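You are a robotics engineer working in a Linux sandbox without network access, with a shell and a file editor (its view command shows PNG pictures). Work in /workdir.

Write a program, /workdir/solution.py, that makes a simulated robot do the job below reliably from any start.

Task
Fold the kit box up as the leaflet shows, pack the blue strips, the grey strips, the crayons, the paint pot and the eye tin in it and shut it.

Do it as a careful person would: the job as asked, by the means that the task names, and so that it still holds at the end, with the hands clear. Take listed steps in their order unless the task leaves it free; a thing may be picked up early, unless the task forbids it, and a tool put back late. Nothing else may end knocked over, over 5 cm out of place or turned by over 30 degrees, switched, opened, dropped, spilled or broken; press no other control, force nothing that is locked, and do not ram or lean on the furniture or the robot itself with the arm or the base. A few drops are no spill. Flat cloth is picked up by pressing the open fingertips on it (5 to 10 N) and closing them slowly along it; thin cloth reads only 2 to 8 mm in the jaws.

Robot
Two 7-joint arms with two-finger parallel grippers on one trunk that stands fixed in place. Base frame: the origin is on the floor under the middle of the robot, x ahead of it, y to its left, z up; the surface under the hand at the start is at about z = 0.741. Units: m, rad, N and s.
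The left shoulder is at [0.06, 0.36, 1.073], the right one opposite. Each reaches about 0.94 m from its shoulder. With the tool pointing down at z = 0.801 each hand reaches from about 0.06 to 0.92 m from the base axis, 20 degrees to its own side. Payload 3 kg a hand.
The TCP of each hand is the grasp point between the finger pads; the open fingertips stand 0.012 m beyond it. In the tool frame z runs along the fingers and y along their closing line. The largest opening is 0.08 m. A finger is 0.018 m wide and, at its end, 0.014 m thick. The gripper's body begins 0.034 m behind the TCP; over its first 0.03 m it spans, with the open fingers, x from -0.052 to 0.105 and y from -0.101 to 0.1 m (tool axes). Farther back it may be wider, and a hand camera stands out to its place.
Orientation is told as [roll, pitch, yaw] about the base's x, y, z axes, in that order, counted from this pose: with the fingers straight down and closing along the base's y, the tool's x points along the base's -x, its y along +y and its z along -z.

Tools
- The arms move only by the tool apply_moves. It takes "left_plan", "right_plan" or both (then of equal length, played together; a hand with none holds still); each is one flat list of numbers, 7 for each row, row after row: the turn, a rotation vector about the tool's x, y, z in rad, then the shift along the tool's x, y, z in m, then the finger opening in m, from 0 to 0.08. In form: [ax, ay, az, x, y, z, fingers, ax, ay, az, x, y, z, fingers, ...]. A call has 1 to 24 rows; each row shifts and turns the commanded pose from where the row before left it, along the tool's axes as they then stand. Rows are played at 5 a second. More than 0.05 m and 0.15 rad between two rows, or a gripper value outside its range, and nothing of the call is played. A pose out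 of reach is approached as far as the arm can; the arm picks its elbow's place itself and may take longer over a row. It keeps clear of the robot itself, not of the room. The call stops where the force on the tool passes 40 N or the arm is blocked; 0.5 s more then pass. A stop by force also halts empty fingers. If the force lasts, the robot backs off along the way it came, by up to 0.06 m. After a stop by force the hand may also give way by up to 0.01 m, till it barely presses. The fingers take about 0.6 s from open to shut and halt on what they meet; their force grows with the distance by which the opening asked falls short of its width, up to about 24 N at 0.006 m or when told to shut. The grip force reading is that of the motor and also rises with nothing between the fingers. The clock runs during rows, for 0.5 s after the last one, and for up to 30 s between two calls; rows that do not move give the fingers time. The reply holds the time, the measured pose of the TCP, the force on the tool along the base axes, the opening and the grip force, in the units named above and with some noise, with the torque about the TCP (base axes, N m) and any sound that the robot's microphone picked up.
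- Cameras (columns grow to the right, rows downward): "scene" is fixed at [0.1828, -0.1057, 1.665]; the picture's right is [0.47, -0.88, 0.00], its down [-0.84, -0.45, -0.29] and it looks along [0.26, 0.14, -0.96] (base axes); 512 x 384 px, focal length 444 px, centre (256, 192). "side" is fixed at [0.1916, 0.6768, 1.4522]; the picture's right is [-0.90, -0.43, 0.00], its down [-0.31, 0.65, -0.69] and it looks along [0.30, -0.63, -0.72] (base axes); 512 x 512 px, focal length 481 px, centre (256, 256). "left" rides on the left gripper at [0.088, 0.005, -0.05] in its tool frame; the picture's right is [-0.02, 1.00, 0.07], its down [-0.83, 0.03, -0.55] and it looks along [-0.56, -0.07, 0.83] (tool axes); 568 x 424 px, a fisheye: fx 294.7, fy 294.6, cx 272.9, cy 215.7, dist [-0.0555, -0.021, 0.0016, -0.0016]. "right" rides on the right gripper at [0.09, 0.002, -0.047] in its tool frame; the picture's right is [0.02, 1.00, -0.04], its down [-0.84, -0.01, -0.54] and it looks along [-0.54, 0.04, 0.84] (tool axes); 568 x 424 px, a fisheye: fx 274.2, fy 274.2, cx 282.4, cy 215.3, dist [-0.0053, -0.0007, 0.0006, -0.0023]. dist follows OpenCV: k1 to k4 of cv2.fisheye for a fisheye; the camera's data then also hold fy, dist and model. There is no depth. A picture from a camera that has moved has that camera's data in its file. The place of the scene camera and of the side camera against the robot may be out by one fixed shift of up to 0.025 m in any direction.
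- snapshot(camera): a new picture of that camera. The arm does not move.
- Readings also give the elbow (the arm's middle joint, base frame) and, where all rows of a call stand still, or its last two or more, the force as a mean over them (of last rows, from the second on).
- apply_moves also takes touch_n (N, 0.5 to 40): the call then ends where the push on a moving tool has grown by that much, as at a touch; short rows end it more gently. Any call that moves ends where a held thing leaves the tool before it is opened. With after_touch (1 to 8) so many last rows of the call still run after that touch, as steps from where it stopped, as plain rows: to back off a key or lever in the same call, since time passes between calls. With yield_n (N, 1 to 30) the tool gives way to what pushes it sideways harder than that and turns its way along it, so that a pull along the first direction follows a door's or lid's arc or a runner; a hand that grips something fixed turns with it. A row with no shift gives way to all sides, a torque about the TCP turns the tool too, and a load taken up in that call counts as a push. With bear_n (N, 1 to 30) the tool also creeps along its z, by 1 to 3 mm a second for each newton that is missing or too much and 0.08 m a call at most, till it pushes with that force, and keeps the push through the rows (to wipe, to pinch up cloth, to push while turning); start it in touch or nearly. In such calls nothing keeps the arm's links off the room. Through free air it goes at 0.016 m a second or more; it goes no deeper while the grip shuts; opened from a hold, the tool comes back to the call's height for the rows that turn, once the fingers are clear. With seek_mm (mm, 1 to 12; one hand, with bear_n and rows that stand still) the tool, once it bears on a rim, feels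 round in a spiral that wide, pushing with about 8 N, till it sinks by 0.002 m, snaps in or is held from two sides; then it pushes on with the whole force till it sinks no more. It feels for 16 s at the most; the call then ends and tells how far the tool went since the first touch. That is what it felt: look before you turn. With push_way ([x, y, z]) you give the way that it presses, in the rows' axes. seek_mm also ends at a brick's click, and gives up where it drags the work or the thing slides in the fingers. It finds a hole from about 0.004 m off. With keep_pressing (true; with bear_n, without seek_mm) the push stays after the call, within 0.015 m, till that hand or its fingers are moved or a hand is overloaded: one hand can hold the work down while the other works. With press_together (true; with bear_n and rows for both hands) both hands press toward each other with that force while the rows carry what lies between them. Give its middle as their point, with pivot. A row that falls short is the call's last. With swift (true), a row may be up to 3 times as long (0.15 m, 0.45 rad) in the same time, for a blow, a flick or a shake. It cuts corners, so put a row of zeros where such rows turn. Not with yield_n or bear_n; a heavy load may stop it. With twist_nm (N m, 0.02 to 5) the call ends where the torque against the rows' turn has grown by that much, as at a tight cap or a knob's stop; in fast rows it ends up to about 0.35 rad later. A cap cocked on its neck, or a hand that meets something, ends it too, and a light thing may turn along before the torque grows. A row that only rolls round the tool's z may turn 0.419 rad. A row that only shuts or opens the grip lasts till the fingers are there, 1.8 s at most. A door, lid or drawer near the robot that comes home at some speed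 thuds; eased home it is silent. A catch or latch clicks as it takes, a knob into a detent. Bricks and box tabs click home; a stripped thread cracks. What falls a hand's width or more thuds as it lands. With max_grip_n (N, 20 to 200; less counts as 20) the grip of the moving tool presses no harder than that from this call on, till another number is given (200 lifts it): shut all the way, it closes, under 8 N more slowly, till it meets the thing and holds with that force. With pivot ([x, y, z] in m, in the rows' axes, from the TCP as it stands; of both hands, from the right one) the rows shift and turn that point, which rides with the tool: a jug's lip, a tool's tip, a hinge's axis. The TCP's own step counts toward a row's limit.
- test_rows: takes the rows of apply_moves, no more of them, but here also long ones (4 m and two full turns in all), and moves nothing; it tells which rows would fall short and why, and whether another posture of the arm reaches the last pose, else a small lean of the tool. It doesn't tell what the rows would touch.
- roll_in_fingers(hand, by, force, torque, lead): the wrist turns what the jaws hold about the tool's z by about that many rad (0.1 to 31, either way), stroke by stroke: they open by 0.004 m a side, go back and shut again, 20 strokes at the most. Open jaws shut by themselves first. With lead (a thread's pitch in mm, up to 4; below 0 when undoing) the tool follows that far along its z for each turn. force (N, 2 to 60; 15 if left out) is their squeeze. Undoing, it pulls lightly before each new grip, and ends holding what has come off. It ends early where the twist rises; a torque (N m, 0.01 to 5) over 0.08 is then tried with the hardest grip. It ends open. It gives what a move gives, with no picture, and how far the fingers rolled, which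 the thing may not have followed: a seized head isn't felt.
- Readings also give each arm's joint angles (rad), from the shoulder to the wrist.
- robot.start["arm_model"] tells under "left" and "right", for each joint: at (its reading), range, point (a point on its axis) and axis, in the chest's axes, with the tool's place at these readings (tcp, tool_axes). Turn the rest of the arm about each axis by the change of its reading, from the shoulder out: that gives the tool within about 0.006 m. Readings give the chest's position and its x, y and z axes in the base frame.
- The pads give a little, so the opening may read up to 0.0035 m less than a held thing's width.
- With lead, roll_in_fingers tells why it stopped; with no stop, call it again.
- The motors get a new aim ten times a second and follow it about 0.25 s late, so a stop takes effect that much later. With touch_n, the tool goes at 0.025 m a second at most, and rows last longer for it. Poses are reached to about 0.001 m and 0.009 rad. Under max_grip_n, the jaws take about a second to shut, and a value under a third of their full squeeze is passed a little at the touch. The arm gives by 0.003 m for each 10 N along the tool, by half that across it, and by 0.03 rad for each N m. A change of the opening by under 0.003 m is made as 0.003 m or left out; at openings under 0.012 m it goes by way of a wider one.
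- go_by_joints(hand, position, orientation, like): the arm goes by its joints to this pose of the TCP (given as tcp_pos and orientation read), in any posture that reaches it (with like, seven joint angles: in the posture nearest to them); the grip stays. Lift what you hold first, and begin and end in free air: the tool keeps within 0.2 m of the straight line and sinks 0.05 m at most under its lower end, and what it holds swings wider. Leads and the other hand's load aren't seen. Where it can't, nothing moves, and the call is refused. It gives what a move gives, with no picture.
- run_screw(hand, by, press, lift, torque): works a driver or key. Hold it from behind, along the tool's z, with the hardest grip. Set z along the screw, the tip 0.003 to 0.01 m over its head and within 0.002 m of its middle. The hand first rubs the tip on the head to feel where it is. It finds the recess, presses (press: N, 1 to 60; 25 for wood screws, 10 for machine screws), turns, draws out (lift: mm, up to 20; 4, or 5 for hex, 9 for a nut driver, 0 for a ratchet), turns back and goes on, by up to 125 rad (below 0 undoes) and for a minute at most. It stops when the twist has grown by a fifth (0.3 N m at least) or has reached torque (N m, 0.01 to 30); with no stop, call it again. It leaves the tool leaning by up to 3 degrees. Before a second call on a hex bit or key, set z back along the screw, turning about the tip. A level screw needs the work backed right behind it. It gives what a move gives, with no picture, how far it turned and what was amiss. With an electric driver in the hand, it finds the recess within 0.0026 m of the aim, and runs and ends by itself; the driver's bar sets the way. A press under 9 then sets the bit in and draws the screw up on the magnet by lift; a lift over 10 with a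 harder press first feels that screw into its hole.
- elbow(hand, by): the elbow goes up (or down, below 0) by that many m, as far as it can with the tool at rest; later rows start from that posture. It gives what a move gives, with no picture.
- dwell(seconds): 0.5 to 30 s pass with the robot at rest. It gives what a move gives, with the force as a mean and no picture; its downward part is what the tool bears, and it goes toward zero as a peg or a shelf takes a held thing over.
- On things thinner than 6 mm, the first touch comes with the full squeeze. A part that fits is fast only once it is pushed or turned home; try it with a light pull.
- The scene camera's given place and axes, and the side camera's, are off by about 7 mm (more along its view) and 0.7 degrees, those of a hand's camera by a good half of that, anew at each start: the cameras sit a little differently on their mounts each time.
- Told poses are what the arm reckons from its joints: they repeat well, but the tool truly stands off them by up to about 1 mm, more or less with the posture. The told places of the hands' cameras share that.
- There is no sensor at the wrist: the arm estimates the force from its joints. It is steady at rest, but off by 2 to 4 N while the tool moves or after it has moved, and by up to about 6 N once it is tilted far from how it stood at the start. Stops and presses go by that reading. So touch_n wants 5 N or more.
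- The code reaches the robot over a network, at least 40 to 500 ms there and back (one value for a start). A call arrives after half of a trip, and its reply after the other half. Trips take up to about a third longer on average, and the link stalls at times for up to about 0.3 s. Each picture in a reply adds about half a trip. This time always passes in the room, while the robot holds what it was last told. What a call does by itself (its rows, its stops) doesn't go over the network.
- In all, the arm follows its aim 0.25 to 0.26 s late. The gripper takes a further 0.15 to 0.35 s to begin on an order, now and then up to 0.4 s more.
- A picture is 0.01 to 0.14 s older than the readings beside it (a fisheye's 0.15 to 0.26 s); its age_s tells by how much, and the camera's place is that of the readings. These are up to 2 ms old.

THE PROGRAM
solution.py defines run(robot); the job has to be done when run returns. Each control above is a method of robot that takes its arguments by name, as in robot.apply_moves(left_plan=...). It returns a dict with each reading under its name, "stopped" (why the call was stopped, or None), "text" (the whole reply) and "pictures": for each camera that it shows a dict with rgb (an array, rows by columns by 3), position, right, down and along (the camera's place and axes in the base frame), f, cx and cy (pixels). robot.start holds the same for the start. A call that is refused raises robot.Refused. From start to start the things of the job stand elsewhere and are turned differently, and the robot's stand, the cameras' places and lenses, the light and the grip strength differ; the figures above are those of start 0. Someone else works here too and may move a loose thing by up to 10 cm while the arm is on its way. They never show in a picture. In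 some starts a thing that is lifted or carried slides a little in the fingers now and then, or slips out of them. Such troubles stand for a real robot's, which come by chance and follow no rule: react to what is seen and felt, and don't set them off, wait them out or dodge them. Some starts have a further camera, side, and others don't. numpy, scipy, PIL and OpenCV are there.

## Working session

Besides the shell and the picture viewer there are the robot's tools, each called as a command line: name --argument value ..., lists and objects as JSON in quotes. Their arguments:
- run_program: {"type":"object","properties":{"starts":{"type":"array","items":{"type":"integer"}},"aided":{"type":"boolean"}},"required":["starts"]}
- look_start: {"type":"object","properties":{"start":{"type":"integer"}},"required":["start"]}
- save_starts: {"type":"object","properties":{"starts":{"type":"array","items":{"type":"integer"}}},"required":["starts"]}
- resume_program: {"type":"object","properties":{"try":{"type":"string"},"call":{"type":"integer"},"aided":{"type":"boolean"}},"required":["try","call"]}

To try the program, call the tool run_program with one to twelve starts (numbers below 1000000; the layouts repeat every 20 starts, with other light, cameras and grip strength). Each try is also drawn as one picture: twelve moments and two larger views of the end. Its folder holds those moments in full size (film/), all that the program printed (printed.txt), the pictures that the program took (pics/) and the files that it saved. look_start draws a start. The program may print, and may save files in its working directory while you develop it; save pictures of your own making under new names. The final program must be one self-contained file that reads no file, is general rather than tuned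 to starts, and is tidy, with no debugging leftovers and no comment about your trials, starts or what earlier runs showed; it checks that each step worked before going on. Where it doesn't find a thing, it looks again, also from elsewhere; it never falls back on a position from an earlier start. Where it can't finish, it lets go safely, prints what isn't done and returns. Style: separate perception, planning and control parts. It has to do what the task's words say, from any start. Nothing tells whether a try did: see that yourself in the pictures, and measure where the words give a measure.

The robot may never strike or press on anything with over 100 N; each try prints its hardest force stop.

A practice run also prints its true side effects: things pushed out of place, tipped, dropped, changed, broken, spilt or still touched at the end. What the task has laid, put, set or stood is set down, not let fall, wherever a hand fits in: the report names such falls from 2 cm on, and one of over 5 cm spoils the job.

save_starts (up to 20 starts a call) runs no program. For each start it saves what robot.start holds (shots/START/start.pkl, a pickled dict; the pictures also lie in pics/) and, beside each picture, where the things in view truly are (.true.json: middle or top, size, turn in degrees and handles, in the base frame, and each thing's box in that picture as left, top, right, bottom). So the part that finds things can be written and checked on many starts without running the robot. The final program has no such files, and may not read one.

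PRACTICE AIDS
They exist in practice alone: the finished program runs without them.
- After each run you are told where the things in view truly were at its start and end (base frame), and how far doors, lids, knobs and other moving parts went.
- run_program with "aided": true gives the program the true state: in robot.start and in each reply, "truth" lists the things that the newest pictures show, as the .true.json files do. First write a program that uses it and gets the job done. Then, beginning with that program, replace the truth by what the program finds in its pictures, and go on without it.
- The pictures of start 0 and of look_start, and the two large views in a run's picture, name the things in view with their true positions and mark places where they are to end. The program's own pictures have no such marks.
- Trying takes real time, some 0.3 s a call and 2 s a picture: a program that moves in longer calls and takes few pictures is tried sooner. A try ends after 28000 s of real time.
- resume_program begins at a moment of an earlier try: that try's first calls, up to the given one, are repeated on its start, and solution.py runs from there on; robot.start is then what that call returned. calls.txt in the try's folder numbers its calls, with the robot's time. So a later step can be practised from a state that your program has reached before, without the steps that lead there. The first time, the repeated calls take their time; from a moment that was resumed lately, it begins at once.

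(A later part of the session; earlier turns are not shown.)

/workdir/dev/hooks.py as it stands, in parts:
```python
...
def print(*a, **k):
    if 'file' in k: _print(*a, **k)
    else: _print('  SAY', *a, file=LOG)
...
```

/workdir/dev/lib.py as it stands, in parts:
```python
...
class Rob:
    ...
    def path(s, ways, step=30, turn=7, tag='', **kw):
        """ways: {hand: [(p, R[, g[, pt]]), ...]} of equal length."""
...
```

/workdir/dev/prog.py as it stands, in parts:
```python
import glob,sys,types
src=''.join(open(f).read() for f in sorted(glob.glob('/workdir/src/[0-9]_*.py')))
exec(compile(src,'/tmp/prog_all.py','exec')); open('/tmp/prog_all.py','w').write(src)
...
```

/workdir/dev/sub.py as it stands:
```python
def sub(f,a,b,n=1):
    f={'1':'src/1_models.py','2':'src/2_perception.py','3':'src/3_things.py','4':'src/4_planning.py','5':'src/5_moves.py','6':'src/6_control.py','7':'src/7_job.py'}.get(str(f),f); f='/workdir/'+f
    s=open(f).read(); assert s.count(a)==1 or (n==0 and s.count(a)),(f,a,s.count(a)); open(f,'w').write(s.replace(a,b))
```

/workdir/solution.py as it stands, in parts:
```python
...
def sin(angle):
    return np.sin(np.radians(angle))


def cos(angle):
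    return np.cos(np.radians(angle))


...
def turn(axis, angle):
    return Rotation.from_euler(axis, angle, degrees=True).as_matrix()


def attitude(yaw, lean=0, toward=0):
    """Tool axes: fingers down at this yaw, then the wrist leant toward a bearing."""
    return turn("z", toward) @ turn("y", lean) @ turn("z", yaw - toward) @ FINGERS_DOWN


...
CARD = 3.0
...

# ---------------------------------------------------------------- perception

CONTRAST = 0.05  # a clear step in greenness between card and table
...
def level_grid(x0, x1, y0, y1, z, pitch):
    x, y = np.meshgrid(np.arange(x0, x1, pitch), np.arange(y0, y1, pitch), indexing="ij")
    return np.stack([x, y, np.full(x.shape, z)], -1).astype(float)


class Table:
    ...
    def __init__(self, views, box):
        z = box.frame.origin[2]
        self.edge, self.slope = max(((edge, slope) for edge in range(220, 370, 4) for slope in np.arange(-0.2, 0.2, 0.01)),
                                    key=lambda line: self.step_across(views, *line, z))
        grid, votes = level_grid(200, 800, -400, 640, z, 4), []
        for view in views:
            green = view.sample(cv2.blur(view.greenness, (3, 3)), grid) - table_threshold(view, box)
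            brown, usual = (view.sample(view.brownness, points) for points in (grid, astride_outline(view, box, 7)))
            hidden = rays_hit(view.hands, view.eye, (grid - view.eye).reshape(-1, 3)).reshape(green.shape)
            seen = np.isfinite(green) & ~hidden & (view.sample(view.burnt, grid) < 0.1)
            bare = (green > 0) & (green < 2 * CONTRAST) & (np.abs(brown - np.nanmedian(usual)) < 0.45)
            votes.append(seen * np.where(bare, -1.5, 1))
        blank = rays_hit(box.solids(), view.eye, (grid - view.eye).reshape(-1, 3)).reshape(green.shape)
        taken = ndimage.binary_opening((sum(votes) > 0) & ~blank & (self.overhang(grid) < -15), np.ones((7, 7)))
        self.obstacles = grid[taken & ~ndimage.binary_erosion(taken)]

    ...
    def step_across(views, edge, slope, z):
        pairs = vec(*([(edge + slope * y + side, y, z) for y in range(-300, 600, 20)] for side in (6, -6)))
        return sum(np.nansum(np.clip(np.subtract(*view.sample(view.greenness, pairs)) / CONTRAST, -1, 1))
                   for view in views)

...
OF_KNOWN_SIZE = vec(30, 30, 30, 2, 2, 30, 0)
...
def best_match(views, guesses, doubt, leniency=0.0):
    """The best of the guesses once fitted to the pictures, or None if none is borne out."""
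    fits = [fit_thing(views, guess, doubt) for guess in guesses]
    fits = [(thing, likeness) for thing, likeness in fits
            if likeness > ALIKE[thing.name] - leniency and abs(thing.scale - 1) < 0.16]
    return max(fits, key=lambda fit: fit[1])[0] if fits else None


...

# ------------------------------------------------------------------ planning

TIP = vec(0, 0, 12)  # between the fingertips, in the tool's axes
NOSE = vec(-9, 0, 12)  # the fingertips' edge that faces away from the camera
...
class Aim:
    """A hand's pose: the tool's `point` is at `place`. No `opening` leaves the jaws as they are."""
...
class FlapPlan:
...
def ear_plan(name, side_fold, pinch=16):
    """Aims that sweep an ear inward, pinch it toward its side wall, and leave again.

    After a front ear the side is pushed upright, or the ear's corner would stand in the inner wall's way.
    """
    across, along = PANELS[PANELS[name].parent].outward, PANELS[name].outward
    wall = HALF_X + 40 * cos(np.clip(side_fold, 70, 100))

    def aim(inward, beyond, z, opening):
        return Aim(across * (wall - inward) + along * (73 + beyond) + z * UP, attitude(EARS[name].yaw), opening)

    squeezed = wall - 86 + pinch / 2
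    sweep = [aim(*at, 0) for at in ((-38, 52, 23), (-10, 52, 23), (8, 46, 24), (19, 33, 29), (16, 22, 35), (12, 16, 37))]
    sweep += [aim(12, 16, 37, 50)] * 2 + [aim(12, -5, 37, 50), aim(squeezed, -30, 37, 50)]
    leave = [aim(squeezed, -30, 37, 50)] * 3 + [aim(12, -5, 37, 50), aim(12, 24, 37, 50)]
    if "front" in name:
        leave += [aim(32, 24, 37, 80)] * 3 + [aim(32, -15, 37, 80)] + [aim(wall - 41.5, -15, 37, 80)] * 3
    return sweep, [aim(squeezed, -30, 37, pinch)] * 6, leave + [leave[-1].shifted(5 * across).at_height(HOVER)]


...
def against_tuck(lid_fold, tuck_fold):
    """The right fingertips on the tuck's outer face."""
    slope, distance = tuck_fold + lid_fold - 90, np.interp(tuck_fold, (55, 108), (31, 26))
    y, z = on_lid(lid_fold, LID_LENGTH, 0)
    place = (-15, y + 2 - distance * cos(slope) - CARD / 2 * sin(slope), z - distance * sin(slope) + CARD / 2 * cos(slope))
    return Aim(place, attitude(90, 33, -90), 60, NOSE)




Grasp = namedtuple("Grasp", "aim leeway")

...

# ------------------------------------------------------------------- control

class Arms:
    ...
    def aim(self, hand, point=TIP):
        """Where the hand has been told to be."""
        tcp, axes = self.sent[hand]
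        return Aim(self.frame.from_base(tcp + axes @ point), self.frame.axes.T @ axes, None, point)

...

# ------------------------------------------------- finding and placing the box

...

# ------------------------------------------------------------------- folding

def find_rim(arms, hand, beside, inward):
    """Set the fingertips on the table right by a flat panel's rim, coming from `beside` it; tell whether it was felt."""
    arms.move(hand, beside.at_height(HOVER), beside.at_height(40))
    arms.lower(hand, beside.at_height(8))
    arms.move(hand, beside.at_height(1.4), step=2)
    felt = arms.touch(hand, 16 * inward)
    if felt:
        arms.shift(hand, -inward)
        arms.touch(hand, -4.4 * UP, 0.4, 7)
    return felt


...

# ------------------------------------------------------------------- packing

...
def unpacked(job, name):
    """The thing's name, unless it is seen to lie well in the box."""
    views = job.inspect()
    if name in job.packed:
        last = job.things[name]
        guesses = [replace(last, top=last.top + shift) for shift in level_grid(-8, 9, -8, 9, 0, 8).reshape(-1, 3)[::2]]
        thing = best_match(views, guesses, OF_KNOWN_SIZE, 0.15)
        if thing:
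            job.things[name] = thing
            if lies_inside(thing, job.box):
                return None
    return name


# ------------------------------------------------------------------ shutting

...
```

```bash
cd /workdir && head -40 runs/072_start34/log.txt | grep -v FIT | cut -c1-170; ./sy 072; ./mk final
```

```text
== 9 pack the crayons call 428 t=923.8
#429 take_places<inspect | l[-0.0,330.0,210.2] F[-1,-1,0] g79.9 | r[1.7,-43.4,156.7] F[-2,-1,1] g79.7 | fbe=87 ffe=90 fs=89 FW=89 IW=90 nfe=90 ns=89 t=65 WT=90 | box[1, 1
#430 swing<take_places | l[-0.0,330.0,210.2] F[-1,-1,0] g79.9
#431 swing<take_places | r[0.2,-5.1,149.6] F[-1,-1,2] g79.7 | nbe=88
#434 swing<locate | r[-86.4,-312.5,165.3] F[1,-2,2] g79.7 | fw=93 nw=92
#437 swing<locate | r[3.8,-312.5,165.0] F[0,-2,2] g79.7
  THING#439 crayons 0.31 
  THING#439 crayons 0.33 0.34 0.33 0.34 
  THING#439 crayons 0.90 0.38 0.48 0.34 0.90 0.32 0.30 0.34 [ -72.5 -276.7   37. ] y-85 tilt36 err[ -0.5   5.1 -26.1] -1 L-1.0
  THING#439 paint pot 0.85 [ -58.7 -330.5   44.3] y160 tilt0 err[ 0.3 -0.6  0.1] 1 L-0.8
  THING#439 paint pot 0.85 [ -58.7 -330.5   44.2] y160 tilt1 err[ 0.3 -0.6  0.1] 1 L-0.7
  THING#439 eye tin 0.93 [ -18.1 -368.5   29.5] y-120 tilt0 err[ 0.  -0.6 -0.6] -0 L-0.9
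  THING#439 eye tin 0.93 [ -18.1 -368.5   29.5] y-120 tilt3 err[ 0.  -0.6 -0.7] -0 L-1.0
#440 pick<pack | r[-73.0,-277.8,57.0] F[1,-1,1] g69.9
  THING#442 crayons 0.59 [ -71.8 -272.5   34.1] y-84 tilt36 err[  0.2   9.3 -29.1] 0 L-1.0
#443 pick<pack | r[-71.4,-272.1,56.6] F[1,0,0] g59.7
#444 lower<pick | r[-71.6,-272.1,22.2] F[-3,1,1] g59.7
#445 pick<pack | r[-71.5,-272.2,22.2] F[-3,1,1] g45.1
  THING#447 crayons 0.21 
#448 carry_to<carry | r[-72.1,-272.3,89.6] F[0,2,0] g45.1 | crayons[-71,-282,99,-84,36]
#449 carry_to<carry | r[-0.3,-21.6,89.5] F[0,0,2] g45.1 | crayons[0,-31,98,-90,36]
#452 carry_to<carry | r[-42.7,-21.9,89.7] F[-1,0,1] g45.1 | crayons[-33,-22,99,0,36]
#455 set_down<pack | r[-42.8,-21.8,89.8] F[-1,0,0] g45.1
#456 touch<set_down | r[-42.9,-21.8,56.5] F[-1,1,1] g45.1 | BW=44 | crayons[-33,-22,65,0,36]
#457 touch<set_down | r[-42.1,-21.5,44.0] F[-2,2,1] g45.1 | crayons[-32,-22,53,0,35] | touch
#458 ease_off<set_down | r[-42.1,-21.5,44.0] F[-2,2,1] g52.1 | crayons[-23,-22,30,-1,0]
#459 pack | r[-42.9,-22.0,62.1] F[0,0,0] g52.1
#460 take_places<inspect | l[-0.0,330.0,210.1] F[0,0,1] g79.9 | r[-41.3,-20.7,124.9] F[-1,-1,0] g79.9
#461 swing<take_places | l[-0.0,330.0,210.1] F[0,0,1] g79.9
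#462 swing<take_places | r[0.4,-4.8,149.3] F[0,0,2] g79.9
  THING#464 crayons 0.58 0.58 0.58 0.58 0.31 [-23.8 -22.6  38.5] y-1 tilt0 err[-0.3 -0.6  0.4] 0 L-1.0
== 10 pack the paint pot call 464 t=982.6
unused set() [] long [531, 864, 962, 1405]
```

```bash
cd /workdir/dev && python3 - <<'E'
from sub import sub
import re,glob
sub(2,'''        self.edge, self.slope = max(((edge, slope) for edge in range(220, 370, 4) for slope in np.arange(-0.2, 0.2, 0.01)),
                                    key=lambda line: self.step_across(views, *line, z))''','''        lines = [(edge, slope) for edge in range(220, 370, 4) for slope in np.arange(-0.2, 0.2, 0.01)]
        self.edge, self.slope = max(lines, key=lambda line: self.step_across(views, *line, z))''')
sub(5,'''    sweep = [aim(*at, 0) for at in ((-38, 52, 23), (-10, 52, 23), (8, 46, 24), (19, 33, 29), (16, 22, 35), (12, 16, 37))]''',
'''    sweep = [aim(*at, 0) for at in ((-38, 52, 23), (-10, 52, 23), (8, 46, 24),
                                    (19, 33, 29), (16, 22, 35), (12, 16, 37))]''')
sub(5,'''    place = (-15, y + 2 - distance * cos(slope) - CARD / 2 * sin(slope), z - distance * sin(slope) + CARD / 2 * cos(slope))
    return Aim(place, attitude(90, 33, -90), 60, NOSE)''','''    return Aim((-15, y + 2, z) + turn("x", slope) @ (0, -distance, CARD / 2), attitude(90, 33, -90), 60, NOSE)''')
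sub(7,'''        last = job.things[name]
        guesses = [replace(last, top=last.top + shift) for shift in level_grid(-8, 9, -8, 9, 0, 8).reshape(-1, 3)[::2]]
        thing = best_match(views, guesses, OF_KNOWN_SIZE, 0.15)''','''        last, shifts = job.things[name], [(0, 0, 0)] + [(x, y, 0) for x in (-8, 8) for y in (-8, 8)]
        thing = best_match(views, [replace(last, top=last.top + shift) for shift in shifts], OF_KNOWN_SIZE, 0.15)''')
sub(7,'''"""Set the fingertips on the table right by a flat panel's rim, coming from `beside` it; tell whether it was felt."""''','''"""Feel for a flat panel's rim from `beside` it, and rest the fingertips there; tell whether it was felt."""''')
sub(2,"# ---------------------------------------------------------------- perception\n","# @perception: the box and the table\n")
sub(4,"# ------------------------------------------------------------------ planning\n","# @planning: where to look and to work\n")
sub(5,'''Grasp = namedtuple''','''# @planning: packing

Grasp = namedtuple''')
sub(6,"# ------------------------------------------------------------------- control\n","# @control: the arms\n")
sub(7,"# ------------------------------------------------- finding and placing the box","# @control: finding and placing the box")
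sub(7,"# ------------------------------------------------------------------- folding","# @control: folding")
sub(7,"# ------------------------------------------------------------------- packing","# @control: packing")
sub(7,"# ------------------------------------------------------------------ shutting","# @control: shutting")
heads={'3':'perception: the things','5':'planning: folding','7':'control: what the steps share'}
files=sorted(glob.glob('/workdir/src/[0-9]_*.py'))
for f in files:
    s=open(f).read().strip('\n'); k=f.split('/')[-1][0]
    if k in heads: s=f'# @{heads[k]}\n\n'+s
    s=re.sub(r'# @(.*)',lambda m:'# '+'-'*(76-len(m[1]))+' '+m[1],s)
    s=re.sub(r'# -{5,} (.*)',lambda m:'# '+'-'*(76-len(m[1]))+' '+m[1],s)
    s=re.sub(r'\n{4,}','\n\n\n',s)
    open(f,'w').write(s+('\n' if f==files[-1] else '\n\n\n'))
E
cd ..; ./mk final; grep -n "^# ---" solution.py; python3 - <<'E'
import sys; sys.path.insert(0,'/workdir/dev')
from prog import *
for s,d in ((10,31),(88,26)): print(turn("x", s) @ (0, -d, CARD / 2), (- d * cos(s) - CARD / 2 * sin(s),- d * sin(s) + CARD / 2 * cos(s)))
E
./mk
```

```text
unused set() [] long []
23:# -------------------------------------------------------------------- geometry
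127:# -------------------------------------------------- shapes of the box and hand
224:# ---------------------------------------------------------- the things to pack
289:# ------------------------------------------- perception: the box and the table
555:# ------------------------------------------------------ perception: the things
667:# ----------------------------------------- planning: where to look and to work
785:# ----------------------------------------------------------- planning: folding
970:# ----------------------------------------------------------- planning: packing
1040:# ----------------------------------------------------------- control: the arms
1199:# ----------------------------------------------- control: what the steps share
1304:# ---------------------------------------- control: finding and placing the box
1407:# ------------------------------------------------------------ control: folding
1587:# ------------------------------------------------------------ control: packing
1721:# ----------------------------------------------------------- control: shutting
1762:# --------------------------------------------------------------------- the job
[  0.   -30.79  -3.91] (np.float64(-30.789512609878845), np.float64(-3.9058818781565288))
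[  0.    -2.41 -25.93] (np.float64(-2.4064731547936717), np.float64(-25.93181225744274))
```

run_program --starts '[21,30,22,43,46,47,56,57]' --aided true

```text
start 21: the program ran to its end; ended at 1399 s after 698 calls; force stops 1, the hardest at 45 N; side effects: none; picture: runs/073_start21/film.png
truly, at the start (base frame, m): kit box middle [0.487, 0.204, 0.744], turned 28.0 degrees; blue strips middle [0.619, -0.088, 0.76], turned 101.0 degrees; kit box inside top [0.487, 0.205, 0.745], turned 28.0 degrees; grey strips middle [0.532, -0.076, 0.76], turned -82.0 degrees; crayons middle [0.417, -0.106, 0.759], turned 118.0 degrees; paint pot middle [0.477, -0.077, 0.766], turned 59.0 degrees; eye tin middle [0.485, -0.158, 0.761], turned -66.0 degrees; box leaflet middle [0.774, 0.266, 0.875], turned -78.0 degrees; kit box right back ear middle [0.533, 0.341, 0.744], turned to 0.0 degrees (shut 90.0, open 0.0); kit box right side middle [0.58, 0.254, 0.744], turned to 0.0 degrees (shut 90.0, open 0.0); kit box right lid wing middle [0.477, 0.423, 0.744], turned to 0.0 degrees (shut 90.0, open 0.0); kit box back wall middle [0.44, 0.292, 0.744], turned to -0.0 degrees (shut 90.0, open 0.0); kit box right front ear middle [0.628, 0.163, 0.744], turned to -0.0 degrees (shut 90.0, open 0.0); kit box lid middle [0.395, 0.376, 0.744], turned to 0.0 degrees (shut 90.0, open 0.0); kit box front wall middle [0.535, 0.116, 0.744], turned to -0.0 degrees (shut 90.0, open 0.0); kit box wall top middle [0.548, 0.092, 0.744], turned to -0.0 degrees (shut 90.0, open 0.0)
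truly, at the end (base frame, m): kit box middle [0.452, 0.216, 0.744], turned 6.0 degrees; blue strips middle [0.404, 0.211, 0.755], turned 96.0 degrees; kit box inside top [0.452, 0.218, 0.745], turned 6.0 degrees; grey strips middle [0.458, 0.216, 0.755], turned -83.0 degrees; crayons middle [0.432, 0.194, 0.774], turned -174.0 degrees; paint pot middle [0.497, 0.241, 0.761], turned 135.0 degrees; eye tin middle [0.426, 0.246, 0.776], turned -80.0 degrees; kit box wall top middle [0.46, 0.143, 0.792], turned to 75.0 degrees (shut 90.0, open 0.0); kit box front wall middle [0.46, 0.14, 0.767], turned to 89.6 degrees (shut 90.0, open 0.0); kit box lid flap middle [0.459, 0.151, 0.774], turned to 87.8 degrees (shut 90.0, open 0.0); kit box inner wall middle [0.46, 0.147, 0.769], turned to 103.9 degrees (shut 90.0, open 0.0); kit box back wall middle [0.444, 0.293, 0.767], turned to 87.2 degrees (shut 90.0, open 0.0); kit box left front ear middle [0.408, 0.137, 0.768], turned to 89.6 degrees (shut 90.0, open 0.0); kit box left back ear middle [0.389, 0.283, 0.767], turned to 89.4 degrees (shut 90.0, open 0.0); kit box right front ear middle [0.562, 0.125, 0.759], turned to 10.6 degrees (shut 90.0, open 0.0); kit box lid middle [0.451, 0.223, 0.792], turned to 91.7 degrees (shut 90.0, open 0.0)
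truly, parts that move: kit box right back ear turns from 90 (shut) to 0 (open) degrees: 0 at the start, -27.6 to 163.3 on the way, 120.5 at the end; kit box right side turns from 90 (shut) to 0 (open) degrees: 0 at the start, 0 to 146 on the way, 27.7 at the end; kit box right lid wing turns from 90 (shut) to 0 (open) degrees: 0 at the start, 0 to 162.5 on the way, 93.2 at the end; kit box back wall turns from 90 (shut) to 0 (open) degrees: -0 at the start, -0.6 to 91.2 on the way, 87.2 at the end; kit box right front ear turns from 90 (shut) to 0 (open) degrees: -0 at the start, -20.6 to 26.7 on the way, 10.6 at the end; kit box lid turns from 90 (shut) to 0 (open) degrees: 0 at the start, -2.1 to 91.7 on the way, 91.7 at the end; kit box front wall turns from 90 (shut) to 0 (open) degrees: -0 at the start, -0 to 90.6 on the way, 89.6 at the end; kit box wall top turns from 90 (shut) to 0 (open) degrees: -0 at the start, -3 to 93.4 on the way, 75 at the end

start 30: the program ran to its end; ended at 1553 s after 668 calls; force stops 0; side effects: none; picture: runs/073_start30/film.png
truly, at the start (base frame, m): kit box middle [0.49, 0.268, 0.733], turned 7.0 degrees; blue strips middle [0.528, -0.089, 0.749], turned -101.0 degrees; kit box inside top [0.49, 0.27, 0.734], turned 7.0 degrees; grey strips middle [0.582, -0.079, 0.749], turned -98.0 degrees; crayons middle [0.402, -0.04, 0.749], turned 81.0 degrees; paint pot middle [0.467, -0.005, 0.758], turned 5.0 degrees; eye tin middle [0.466, -0.082, 0.75], turned 67.0 degrees; box leaflet middle [0.741, 0.297, 0.864], turned -92.0 degrees; packing board middle [0.491, -0.07, 0.735], turned -102.0 degrees; kit box right side middle [0.594, 0.282, 0.733], turned to 0.0 degrees (shut 90.0, open 0.0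); kit box right back ear middle [0.582, 0.381, 0.733], turned to 0.0 degrees (shut 90.0, open 0.0); kit box right front ear middle [0.607, 0.18, 0.733], turned to -0.0 degrees (shut 90.0, open 0.0); kit box back wall middle [0.477, 0.368, 0.733], turned to -0.0 degrees (shut 90.0, open 0.0); kit box front wall middle [0.503, 0.169, 0.733], turned to -0.0 degrees (shut 90.0, open 0.0); kit box wall top middle [0.506, 0.142, 0.733], turned to -0.0 degrees (shut 90.0, open 0.0); kit box right lid wing middle [0.559, 0.477, 0.733], turned to 0.0 degrees (shut 90.0, open 0.0)
truly, at the end (base frame, m): kit box middle [0.434, 0.119, 0.733], turned 13.0 degrees; blue strips middle [0.382, 0.117, 0.743], turned -78.0 degrees; kit box inside top [0.434, 0.12, 0.734], turned 13.0 degrees; grey strips middle [0.436, 0.129, 0.743], turned -78.0 degrees; crayons middle [0.411, 0.12, 0.762], turned -170.0 degrees; paint pot middle [0.475, 0.154, 0.753], turned 89.0 degrees; eye tin middle [0.403, 0.163, 0.763], turned 56.0 degrees; kit box lid middle [0.433, 0.126, 0.781], turned to 91.9 degrees (shut 90.0, open 0.0); kit box wall top middle [0.45, 0.047, 0.78], turned to 83.6 degrees (shut 90.0, open 0.0); kit box lid flap middle [0.449, 0.055, 0.763], turned to 87.5 degrees (shut 90.0, open 0.0); kit box inner wall middle [0.45, 0.051, 0.757], turned to 95.4 degrees (shut 90.0, open 0.0); kit box left lid wing middle [0.359, 0.106, 0.763], turned to 92.5 degrees (shut 90.0, open 0.0); kit box front wall middle [0.451, 0.044, 0.757], turned to 89.4 degrees (shut 90.0, open 0.0); kit box right lid wing middle [0.508, 0.139, 0.763], turned to 93.2 degrees (shut 90.0, open 0.0); kit box left side middle [0.354, 0.101, 0.757], turned to 89.1 degrees (shut 90.0, open 0.0); kit box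 left front ear middle [0.399, 0.036, 0.757], turned to 89.6 degrees (shut 90.0, open 0.0)
truly, parts that move: kit box right side turns from 90 (shut) to 0 (open) degrees: 0 at the start, 0 to 145.6 on the way, 89 at the end; kit box right back ear turns from 90 (shut) to 0 (open) degrees: 0 at the start, -26.7 to 162.7 on the way, 90 at the end; kit box right front ear turns from 90 (shut) to 0 (open) degrees: -0 at the start, -12.5 to 165.1 on the way, 89.6 at the end; kit box back wall turns from 90 (shut) to 0 (open) degrees: -0 at the start, -1.7 to 90.6 on the way, 87.3 at the end; kit box front wall turns from 90 (shut) to 0 (open) degrees: -0 at the start, -0 to 90.7 on the way, 89.4 at the end; kit box wall top turns from 90 (shut) to 0 (open) degrees: -0 at the start, -0.1 to 86 on the way, 83.6 at the end; kit box right lid wing turns from 90 (shut) to 0 (open) degrees: 0 at the start, 0 to 162.1 on the way, 93.2 at the end; kit box left side turns from 90 (shut) to 0 (open) degrees: 0 at the start, 0 to 144.3 on the way, 89.1 at the end

start 22: the program ran to its end; ended at 1289 s after 624 calls; force stops 0; side effects: none; picture: runs/073_start22/film.png
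truly, at the start (base frame, m): kit box middle [0.527, 0.152, 0.751], turned -10.0 degrees; blue strips middle [0.553, -0.154, 0.767], turned 101.0 degrees; kit box inside top [0.527, 0.154, 0.753], turned -10.0 degrees; grey strips middle [0.485, -0.168, 0.767], turned 86.0 degrees; crayons middle [0.363, -0.182, 0.766], turned -89.0 degrees; paint pot middle [0.432, -0.142, 0.775], turned 117.0 degrees; eye tin middle [0.421, -0.23, 0.769], turned -18.0 degrees; kit box back wall middle [0.544, 0.251, 0.751], turned to -0.0 degrees (shut 90.0, open 0.0); kit box right back ear middle [0.647, 0.233, 0.751], turned to 0.0 degrees (shut 90.0, open 0.0); kit box right side middle [0.631, 0.135, 0.751], turned to 0.0 degrees (shut 90.0, open 0.0); kit box lid middle [0.56, 0.345, 0.751], turned to 0.0 degrees (shut 90.0, open 0.0); box leaflet middle [0.766, 0.12, 0.882], turned -99.0 degrees; kit box left back ear middle [0.44, 0.268, 0.751], turned to 0.0 degrees (shut 90.0, open 0.0); kit box right lid wing middle [0.654, 0.332, 0.751], turned to 0.0 degrees (shut 90.0, open 0.0); kit box left side middle [0.423, 0.17, 0.751], turned to 0.0 degrees (shut 90.0, open 0.0); kit box left lid wing middle [0.467, 0.364, 0.751], turned to 0.0 degrees (shut 90.0, open 0.0)
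truly, at the end (base frame, m): kit box middle [0.445, 0.161, 0.751], turned 0.0 degrees; blue strips middle [0.393, 0.164, 0.762], turned 90.0 degrees; kit box inside top [0.445, 0.163, 0.753], turned 0.0 degrees; grey strips middle [0.445, 0.162, 0.762], turned 90.0 degrees; crayons middle [0.421, 0.141, 0.781], turned 0.0 degrees; paint pot middle [0.492, 0.181, 0.77], turned -176.0 degrees; eye tin middle [0.419, 0.192, 0.783], turned -38.0 degrees; kit box wall top middle [0.445, 0.088, 0.798], turned to 89.3 degrees (shut 90.0, open 0.0); kit box front wall middle [0.445, 0.084, 0.775], turned to 89.4 degrees (shut 90.0, open 0.0); kit box lid flap middle [0.445, 0.096, 0.782], turned to 87.7 degrees (shut 90.0, open 0.0); kit box inner wall middle [0.445, 0.092, 0.775], turned to 89.9 degrees (shut 90.0, open 0.0); kit box back wall middle [0.445, 0.239, 0.775], turned to 87.2 degrees (shut 90.0, open 0.0); kit box right front ear middle [0.498, 0.088, 0.775], turned to 89.6 degrees (shut 90.0, open 0.0); kit box left front ear middle [0.392, 0.088, 0.775], turned to 89.6 degrees (shut 90.0, open 0.0); kit box left back ear middle [0.39, 0.235, 0.775], turned to 89.4 degrees (shut 90.0, open 0.0); kit box right back ear middle [0.5, 0.235, 0.775], turned to 89.4 degrees (shut 90.0, open 0.0)
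truly, parts that move: kit box back wall turns from 90 (shut) to 0 (open) degrees: -0 at the start, -0.8 to 90.6 on the way, 87.2 at the end; kit box right back ear turns from 90 (shut) to 0 (open) degrees: 0 at the start, -23.3 to 162.3 on the way, 89.4 at the end; kit box right side turns from 90 (shut) to 0 (open) degrees: 0 at the start, 0 to 144.4 on the way, 89.3 at the end; kit box lid turns from 90 (shut) to 0 (open) degrees: 0 at the start, -2.2 to 91.7 on the way, 91.7 at the end; kit box left back ear turns from 90 (shut) to 0 (open) degrees: 0 at the start, -10.8 to 162.9 on the way, 89.4 at the end; kit box right lid wing turns from 90 (shut) to 0 (open) degrees: 0 at the start, 0 to 162.1 on the way, 93.1 at the end; kit box left side turns from 90 (shut) to 0 (open) degrees: 0 at the start, 0 to 144.7 on the way, 89.3 at the end; kit box left lid wing turns from 90 (shut) to 0 (open) degrees: 0 at the start, 0 to 158.4 on the way, 90.9 at the end

start 43: the program ran to its end; ended at 1276 s after 655 calls; force stops 1, the hardest at 40 N; side effects: none; picture: runs/073_start43/film.png
truly, at the start (base frame, m): kit box middle [0.448, 0.242, 0.751], turned 37.0 degrees; blue strips middle [0.544, -0.056, 0.766], turned 117.0 degrees; kit box inside top [0.447, 0.243, 0.752], turned 37.0 degrees; grey strips middle [0.585, -0.016, 0.766], turned 112.0 degrees; crayons middle [0.421, -0.088, 0.766], turned 119.0 degrees; paint pot middle [0.469, -0.025, 0.774], turned 151.0 degrees; eye tin middle [0.508, -0.127, 0.769], turned 130.0 degrees; kit box right side middle [0.532, 0.304, 0.751], turned to -0.0 degrees (shut 90.0, open 0.0); kit box right back ear middle [0.473, 0.384, 0.751], turned to 0.0 degrees (shut 90.0, open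 0.0); box leaflet middle [0.765, 0.255, 0.882], turned -92.0 degrees; kit box right front ear middle [0.593, 0.222, 0.751], turned to -0.0 degrees (shut 90.0, open 0.0); kit box right lid wing middle [0.406, 0.457, 0.751], turned to 0.0 degrees (shut 90.0, open 0.0); kit box back wall middle [0.388, 0.322, 0.751], turned to -0.0 degrees (shut 90.0, open 0.0); packing board middle [0.514, -0.073, 0.753], turned -69.0 degrees; kit box lid middle [0.332, 0.398, 0.751], turned to -0.0 degrees (shut 90.0, open 0.0); kit box front wall middle [0.508, 0.161, 0.751], turned to -0.0 degrees (shut 90.0, open 0.0)
truly, at the end (base frame, m): kit box middle [0.449, 0.23, 0.751], turned 10.0 degrees; blue strips middle [0.4, 0.222, 0.762], turned 100.0 degrees; kit box inside top [0.449, 0.232, 0.752], turned 10.0 degrees; grey strips middle [0.452, 0.232, 0.762], turned 99.0 degrees; crayons middle [0.426, 0.203, 0.78], turned -170.0 degrees; paint pot middle [0.491, 0.257, 0.77], turned -128.0 degrees; eye tin middle [0.421, 0.255, 0.783], turned 120.0 degrees; kit box wall top middle [0.461, 0.158, 0.798], turned to 88.6 degrees (shut 90.0, open 0.0); kit box front wall middle [0.462, 0.155, 0.774], turned to 89.4 degrees (shut 90.0, open 0.0); kit box lid flap middle [0.46, 0.166, 0.781], turned to 87.7 degrees (shut 90.0, open 0.0); kit box inner wall middle [0.461, 0.162, 0.775], turned to 90.5 degrees (shut 90.0, open 0.0); kit box back wall middle [0.436, 0.307, 0.774], turned to 87.2 degrees (shut 90.0, open 0.0); kit box right front ear middle [0.513, 0.167, 0.775], turned to 89.6 degrees (shut 90.0, open 0.0); kit box left front ear middle [0.409, 0.149, 0.775], turned to 89.6 degrees (shut 90.0, open 0.0); kit box right back ear middle [0.491, 0.312, 0.775], turned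 to 89.4 degrees (shut 90.0, open 0.0); kit box left back ear middle [0.382, 0.294, 0.775], turned to 89.4 degrees (shut 90.0, open 0.0)
truly, parts that move: kit box right side turns from 90 (shut) to 0 (open) degrees: -0 at the start, -0 to 145.6 on the way, 89.2 at the end; kit box right back ear turns from 90 (shut) to 0 (open) degrees: 0 at the start, -26.6 to 162.5 on the way, 89.4 at the end; kit box right front ear turns from 90 (shut) to 0 (open) degrees: -0 at the start, -12.4 to 162.3 on the way, 89.6 at the end; kit box right lid wing turns from 90 (shut) to 0 (open) degrees: 0 at the start, 0 to 161.8 on the way, 92.9 at the end; kit box back wall turns from 90 (shut) to 0 (open) degrees: -0 at the start, -1.2 to 90.6 on the way, 87.2 at the end; kit box lid turns from 90 (shut) to 0 (open) degrees: -0 at the start, -2.5 to 91.7 on the way, 91.7 at the end; kit box front wall turns from 90 (shut) to 0 (open) degrees: -0 at the start, -0 to 90.6 on the way, 89.4 at the end; kit box left side turns from 90 (shut) to 0 (open) degrees: 0 at the start, 0 to 144.4 on the way, 89.2 at the end

start 46: the program ran to its end; ended at 1463 s after 729 calls; force stops 4, the hardest at 49 N; side effects: none; picture: runs/073_start46/film.png
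truly, at the start (base frame, m): kit box middle [0.492, 0.129, 0.733], turned -15.0 degrees; blue strips middle [0.542, -0.157, 0.748], turned 90.0 degrees; kit box inside top [0.493, 0.131, 0.734], turned -15.0 degrees; grey strips middle [0.491, -0.186, 0.748], turned -83.0 degrees; crayons middle [0.352, -0.188, 0.748], turned 92.0 degrees; paint pot middle [0.404, -0.16, 0.755], turned 153.0 degrees; eye tin middle [0.432, -0.223, 0.75], turned 38.0 degrees; packing board middle [0.445, -0.19, 0.735], turned -91.0 degrees; kit box right side middle [0.594, 0.102, 0.733], turned to 0.0 degrees (shut 90.0, open 0.0); kit box back wall middle [0.518, 0.226, 0.733], turned to -0.0 degrees (shut 90.0, open 0.0); box leaflet middle [0.766, 0.141, 0.864], turned -96.0 degrees; kit box front wall middle [0.467, 0.032, 0.733], turned to -0.0 degrees (shut 90.0, open 0.0); kit box right back ear middle [0.62, 0.199, 0.733], turned to 0.0 degrees (shut 90.0, open 0.0); kit box left side middle [0.391, 0.156, 0.733], turned to 0.0 degrees (shut 90.0, open 0.0); kit box right front ear middle [0.568, 0.003, 0.733], turned to -0.0 degrees (shut 90.0, open 0.0); kit box wall top middle [0.46, 0.006, 0.733], turned to -0.0 degrees (shut 90.0, open 0.0)
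truly, at the end (base frame, m): kit box middle [0.443, 0.104, 0.733], turned 0.0 degrees; blue strips middle [0.391, 0.108, 0.744], turned 90.0 degrees; kit box inside top [0.443, 0.106, 0.734], turned 0.0 degrees; grey strips middle [0.442, 0.106, 0.744], turned -90.0 degrees; crayons middle [0.417, 0.085, 0.761], turned 180.0 degrees; paint pot middle [0.489, 0.124, 0.75], turned -136.0 degrees; eye tin middle [0.417, 0.133, 0.764], turned 18.0 degrees; kit box wall top middle [0.442, 0.03, 0.78], turned to 88.8 degrees (shut 90.0, open 0.0); kit box front wall middle [0.442, 0.027, 0.757], turned to 89.4 degrees (shut 90.0, open 0.0); kit box lid flap middle [0.442, 0.039, 0.761], turned to 87.1 degrees (shut 90.0, open 0.0); kit box inner wall middle [0.442, 0.034, 0.757], turned to 90.3 degrees (shut 90.0, open 0.0); kit box right front ear middle [0.495, 0.03, 0.757], turned to 89.6 degrees (shut 90.0, open 0.0); kit box left front ear middle [0.39, 0.031, 0.757], turned to 89.6 degrees (shut 90.0, open 0.0); kit box lid middle [0.443, 0.111, 0.78], turned to 92.5 degrees (shut 90.0, open 0.0); kit box back wall middle [0.443, 0.182, 0.757], turned to 87.3 degrees (shut 90.0, open 0.0); kit box right back ear middle [0.498, 0.177, 0.757], turned to 89.4 degrees (shut 90.0, open 0.0)
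truly, parts that move: kit box right side turns from 90 (shut) to 0 (open) degrees: 0 at the start, 0 to 144.7 on the way, 89.2 at the end; kit box back wall turns from 90 (shut) to 0 (open) degrees: -0 at the start, -0.6 to 90.6 on the way, 87.3 at the end; kit box front wall turns from 90 (shut) to 0 (open) degrees: -0 at the start, -0 to 90.6 on the way, 89.4 at the end; kit box right back ear turns from 90 (shut) to 0 (open) degrees: 0 at the start, -24.1 to 163.6 on the way, 89.4 at the end; kit box left side turns from 90 (shut) to 0 (open) degrees: 0 at the start, 0 to 145.8 on the way, 89.2 at the end; kit box right front ear turns from 90 (shut) to 0 (open) degrees: -0 at the start, -10.9 to 164.9 on the way, 89.6 at the end; kit box wall top turns from 90 (shut) to 0 (open) degrees: -0 at the start, -0 to 97.8 on the way, 88.8 at the end; kit box lid turns from 90 (shut) to 0 (open) degrees: 0 at the start, -1.6 to 92.5 on the way, 92.5 at the end

start 47: the program ran to its end; ended at 1340 s after 707 calls; force stops 2, the hardest at 40 N; side effects: none; picture: runs/073_start47/film.png
truly, at the start (base frame, m): kit box middle [0.462, 0.212, 0.747], turned -4.0 degrees; blue strips middle [0.59, -0.084, 0.763], turned -85.0 degrees; kit box inside top [0.462, 0.214, 0.749], turned -4.0 degrees; grey strips middle [0.533, -0.088, 0.763], turned 85.0 degrees; crayons middle [0.408, -0.098, 0.763], turned 88.0 degrees; paint pot middle [0.462, -0.067, 0.771], turned 87.0 degrees; eye tin middle [0.47, -0.125, 0.765], turned 0.0 degrees; packing board middle [0.508, -0.097, 0.75], turned -89.0 degrees; kit box back wall middle [0.469, 0.312, 0.747], turned to -0.0 degrees (shut 90.0, open 0.0); kit box left back ear middle [0.365, 0.319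, 0.747], turned to 0.0 degrees (shut 90.0, open 0.0); kit box inner wall middle [0.451, 0.059, 0.747], turned to 0.0 degrees (shut 90.0, open 0.0); kit box left side middle [0.357, 0.22, 0.747], turned to 0.0 degrees (shut 90.0, open 0.0); kit box right back ear middle [0.574, 0.304, 0.747], turned to 0.0 degrees (shut 90.0, open 0.0); kit box right side middle [0.567, 0.204, 0.747], turned to 0.0 degrees (shut 90.0, open 0.0); kit box lid middle [0.476, 0.407, 0.747], turned to 0.0 degrees (shut 90.0, open 0.0); kit box wall top middle [0.453, 0.085, 0.747], turned to -0.0 degrees (shut 90.0, open 0.0)
truly, at the end (base frame, m): kit box middle [0.453, 0.211, 0.747], turned 0.0 degrees; blue strips middle [0.402, 0.213, 0.759], turned -90.0 degrees; kit box inside top [0.453, 0.213, 0.749], turned 0.0 degrees; grey strips middle [0.457, 0.214, 0.759], turned 90.0 degrees; crayons middle [0.427, 0.191, 0.778], turned -180.0 degrees; paint pot middle [0.499, 0.232, 0.766], turned 150.0 degrees; eye tin middle [0.428, 0.24, 0.78], turned -20.0 degrees; kit box wall top middle [0.453, 0.138, 0.795], turned to 88.0 degrees (shut 90.0, open 0.0); kit box front wall middle [0.453, 0.135, 0.771], turned to 89.4 degrees (shut 90.0, open 0.0); kit box lid flap middle [0.453, 0.146, 0.778], turned to 87.7 degrees (shut 90.0, open 0.0); kit box inner wall middle [0.453, 0.142, 0.772], turned to 91.1 degrees (shut 90.0, open 0.0); kit box back wall middle [0.453, 0.289, 0.771], turned to 87.2 degrees (shut 90.0, open 0.0); kit box right front ear middle [0.505, 0.138, 0.771], turned to 89.6 degrees (shut 90.0, open 0.0); kit box left front ear middle [0.4, 0.138, 0.771], turned to 89.6 degrees (shut 90.0, open 0.0); kit box right back ear middle [0.509, 0.285, 0.771], turned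 to 89.4 degrees (shut 90.0, open 0.0); kit box left back ear middle [0.398, 0.285, 0.771], turned to 89.4 degrees (shut 90.0, open 0.0)
truly, parts that move: kit box back wall turns from 90 (shut) to 0 (open) degrees: -0 at the start, -1.4 to 90.6 on the way, 87.2 at the end; kit box left back ear turns from 90 (shut) to 0 (open) degrees: 0 at the start, -11 to 162.4 on the way, 89.4 at the end; kit box inner wall turns from 90 (shut) to 0 (open) degrees: 0 at the start, 0 to 106.7 on the way, 91.1 at the end; kit box left side turns from 90 (shut) to 0 (open) degrees: 0 at the start, 0 to 144.6 on the way, 89.2 at the end; kit box right back ear turns from 90 (shut) to 0 (open) degrees: 0 at the start, -27.4 to 161.4 on the way, 89.4 at the end; kit box right side turns from 90 (shut) to 0 (open) degrees: 0 at the start, 0 to 145.9 on the way, 89.2 at the end; kit box lid turns from 90 (shut) to 0 (open) degrees: 0 at the start, -2.9 to 91.7 on the way, 91.7 at the end; kit box wall top turns from 90 (shut) to 0 (open) degrees: -0 at the start, -0 to 97.8 on the way, 88 at the end

start 56: the program ran to its end; ended at 1272 s after 631 calls; force stops 0; side effects: none; picture: runs/073_start56/film.png
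truly, at the start (base frame, m): kit box middle [0.501, 0.221, 0.736], turned 27.0 degrees; blue strips middle [0.534, -0.116, 0.751], turned 106.0 degrees; kit box inside top [0.5, 0.222, 0.738], turned 27.0 degrees; grey strips middle [0.484, -0.13, 0.751], turned -84.0 degrees; crayons middle [0.355, -0.136, 0.752], turned 90.0 degrees; paint pot middle [0.418, -0.068, 0.759], turned 173.0 degrees; eye tin middle [0.412, -0.158, 0.752], turned -180.0 degrees; box leaflet middle [0.778, 0.164, 0.867], turned -91.0 degrees; packing board middle [0.446, -0.131, 0.738], turned -87.0 degrees; kit box right front ear middle [0.64, 0.176, 0.736], turned to -0.0 degrees (shut 90.0, open 0.0); kit box front wall middle [0.546, 0.131, 0.736], turned to -0.0 degrees (shut 90.0, open 0.0); kit box wall top middle [0.558, 0.107, 0.736], turned to -0.0 degrees (shut 90.0, open 0.0); kit box inner wall middle [0.569, 0.083, 0.736], turned to 0.0 degrees (shut 90.0, open 0.0); kit box right side middle [0.595, 0.268, 0.736], turned to 0.0 degrees (shut 90.0, open 0.0); kit box left front ear middle [0.453, 0.082, 0.736], turned to -0.0 degrees (shut 90.0, open 0.0); kit box right back ear middle [0.55, 0.357, 0.736], turned to 0.0 degrees (shut 90.0, open 0.0)
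truly, at the end (base frame, m): kit box middle [0.453, 0.19, 0.736], turned 0.0 degrees; blue strips middle [0.404, 0.193, 0.746], turned 90.0 degrees; kit box inside top [0.453, 0.192, 0.738], turned 0.0 degrees; grey strips middle [0.459, 0.193, 0.746], turned -91.0 degrees; crayons middle [0.429, 0.172, 0.764], turned 179.0 degrees; paint pot middle [0.498, 0.209, 0.754], turned -118.0 degrees; eye tin middle [0.43, 0.22, 0.765], turned 160.0 degrees; kit box wall top middle [0.452, 0.117, 0.783], turned to 88.3 degrees (shut 90.0, open 0.0); kit box front wall middle [0.452, 0.113, 0.76], turned to 89.4 degrees (shut 90.0, open 0.0); kit box lid flap middle [0.452, 0.125, 0.767], turned to 87.9 degrees (shut 90.0, open 0.0); kit box inner wall middle [0.452, 0.121, 0.76], turned to 90.9 degrees (shut 90.0, open 0.0); kit box back wall middle [0.453, 0.268, 0.76], turned to 87.2 degrees (shut 90.0, open 0.0); kit box right front ear middle [0.505, 0.117, 0.76], turned to 89.6 degrees (shut 90.0, open 0.0); kit box left front ear middle [0.4, 0.117, 0.76], turned to 89.6 degrees (shut 90.0, open 0.0); kit box right back ear middle [0.509, 0.263, 0.76], turned to 89.4 degrees (shut 90.0, open 0.0); kit box left back ear middle [0.398, 0.264, 0.76], turned to 89.4 degrees (shut 90.0, open 0.0)
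truly, parts that move: kit box right front ear turns from 90 (shut) to 0 (open) degrees: -0 at the start, -11.3 to 162.6 on the way, 89.6 at the end; kit box front wall turns from 90 (shut) to 0 (open) degrees: -0 at the start, -0 to 90.6 on the way, 89.4 at the end; kit box wall top turns from 90 (shut) to 0 (open) degrees: -0 at the start, -0 to 97.8 on the way, 88.3 at the end; kit box inner wall turns from 90 (shut) to 0 (open) degrees: 0 at the start, 0 to 107.3 on the way, 90.9 at the end; kit box right side turns from 90 (shut) to 0 (open) degrees: 0 at the start, 0 to 144.9 on the way, 89.2 at the end; kit box left front ear turns from 90 (shut) to 0 (open) degrees: -0 at the start, -27 to 164.6 on the way, 89.6 at the end; kit box right back ear turns from 90 (shut) to 0 (open) degrees: 0 at the start, -24.6 to 163.2 on the way, 89.4 at the end; kit box back wall turns from 90 (shut) to 0 (open) degrees: -0 at the start, -1.7 to 90.6 on the way, 87.2 at the end

start 57: the program ran to its end; ended at 1260 s after 635 calls; force stops 2, the hardest at 40 N; side effects: none; picture: runs/073_start57/film.png
truly, at the start (base frame, m): kit box middle [0.482, 0.195, 0.748], turned -1.0 degrees; blue strips middle [0.55, -0.159, 0.763], turned -67.0 degrees; kit box inside top [0.482, 0.197, 0.749], turned -1.0 degrees; grey strips middle [0.629, -0.147, 0.763], turned 81.0 degrees; crayons middle [0.421, -0.092, 0.763], turned 56.0 degrees; paint pot middle [0.504, -0.073, 0.77], turned 164.0 degrees; eye tin middle [0.459, -0.163, 0.766], turned -179.0 degrees; kit box right side middle [0.587, 0.193, 0.748], turned to 0.0 degrees (shut 90.0, open 0.0); box leaflet middle [0.784, 0.208, 0.879], turned -79.0 degrees; kit box right back ear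 middle [0.589, 0.293, 0.748], turned to 0.0 degrees (shut 90.0, open 0.0); kit box right front ear middle [0.585, 0.091, 0.748], turned to -0.0 degrees (shut 90.0, open 0.0); kit box front wall middle [0.48, 0.095, 0.748], turned to -0.0 degrees (shut 90.0, open 0.0); kit box back wall middle [0.484, 0.296, 0.748], turned to -0.0 degrees (shut 90.0, open 0.0); kit box wall top middle [0.48, 0.068, 0.748], turned to -0.0 degrees (shut 90.0, open 0.0); kit box inner wall middle [0.479, 0.042, 0.748], turned to 0.0 degrees (shut 90.0, open 0.0); packing board middle [0.513, -0.13, 0.75], turned -102.0 degrees
truly, at the end (base frame, m): kit box middle [0.454, 0.206, 0.748], turned 0.0 degrees; blue strips middle [0.402, 0.206, 0.759], turned -90.0 degrees; kit box inside top [0.454, 0.208, 0.749], turned 0.0 degrees; grey strips middle [0.46, 0.208, 0.759], turned 91.0 degrees; crayons middle [0.427, 0.185, 0.776], turned -180.0 degrees; paint pot middle [0.5, 0.226, 0.765], turned -125.0 degrees; eye tin middle [0.431, 0.235, 0.779], turned 162.0 degrees; kit box wall top middle [0.454, 0.132, 0.795], turned to 88.7 degrees (shut 90.0, open 0.0); kit box front wall middle [0.454, 0.129, 0.772], turned to 89.4 degrees (shut 90.0, open 0.0); kit box lid flap middle [0.454, 0.141, 0.779], turned to 87.9 degrees (shut 90.0, open 0.0); kit box inner wall middle [0.454, 0.136, 0.772], turned to 90.4 degrees (shut 90.0, open 0.0); kit box back wall middle [0.453, 0.284, 0.772], turned to 87.2 degrees (shut 90.0, open 0.0); kit box right front ear middle [0.507, 0.133, 0.772], turned to 89.6 degrees (shut 90.0, open 0.0); kit box left front ear middle [0.401, 0.132, 0.772], turned to 89.6 degrees (shut 90.0, open 0.0); kit box right back ear middle [0.509, 0.28, 0.772], turned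 to 89.4 degrees (shut 90.0, open 0.0); kit box left back ear middle [0.398, 0.279, 0.772], turned to 89.4 degrees (shut 90.0, open 0.0)
truly, parts that move: kit box right side turns from 90 (shut) to 0 (open) degrees: 0 at the start, 0 to 144.8 on the way, 89.2 at the end; kit box right back ear turns from 90 (shut) to 0 (open) degrees: 0 at the start, -24.3 to 162.4 on the way, 89.4 at the end; kit box right front ear turns from 90 (shut) to 0 (open) degrees: -0 at the start, -11.1 to 161.8 on the way, 89.6 at the end; kit box front wall turns from 90 (shut) to 0 (open) degrees: -0 at the start, -0 to 90.5 on the way, 89.4 at the end; kit box back wall turns from 90 (shut) to 0 (open) degrees: -0 at the start, -1.5 to 90.6 on the way, 87.2 at the end; kit box wall top turns from 90 (shut) to 0 (open) degrees: -0 at the start, -0 to 97.7 on the way, 88.7 at the end; kit box inner wall turns from 90 (shut) to 0 (open) degrees: 0 at the start, 0 to 106.9 on the way, 90.4 at the end; kit box right lid wing turns from 90 (shut) to 0 (open) degrees: 0 at the start, 0 to 162 on the way, 92.5 at the end
```

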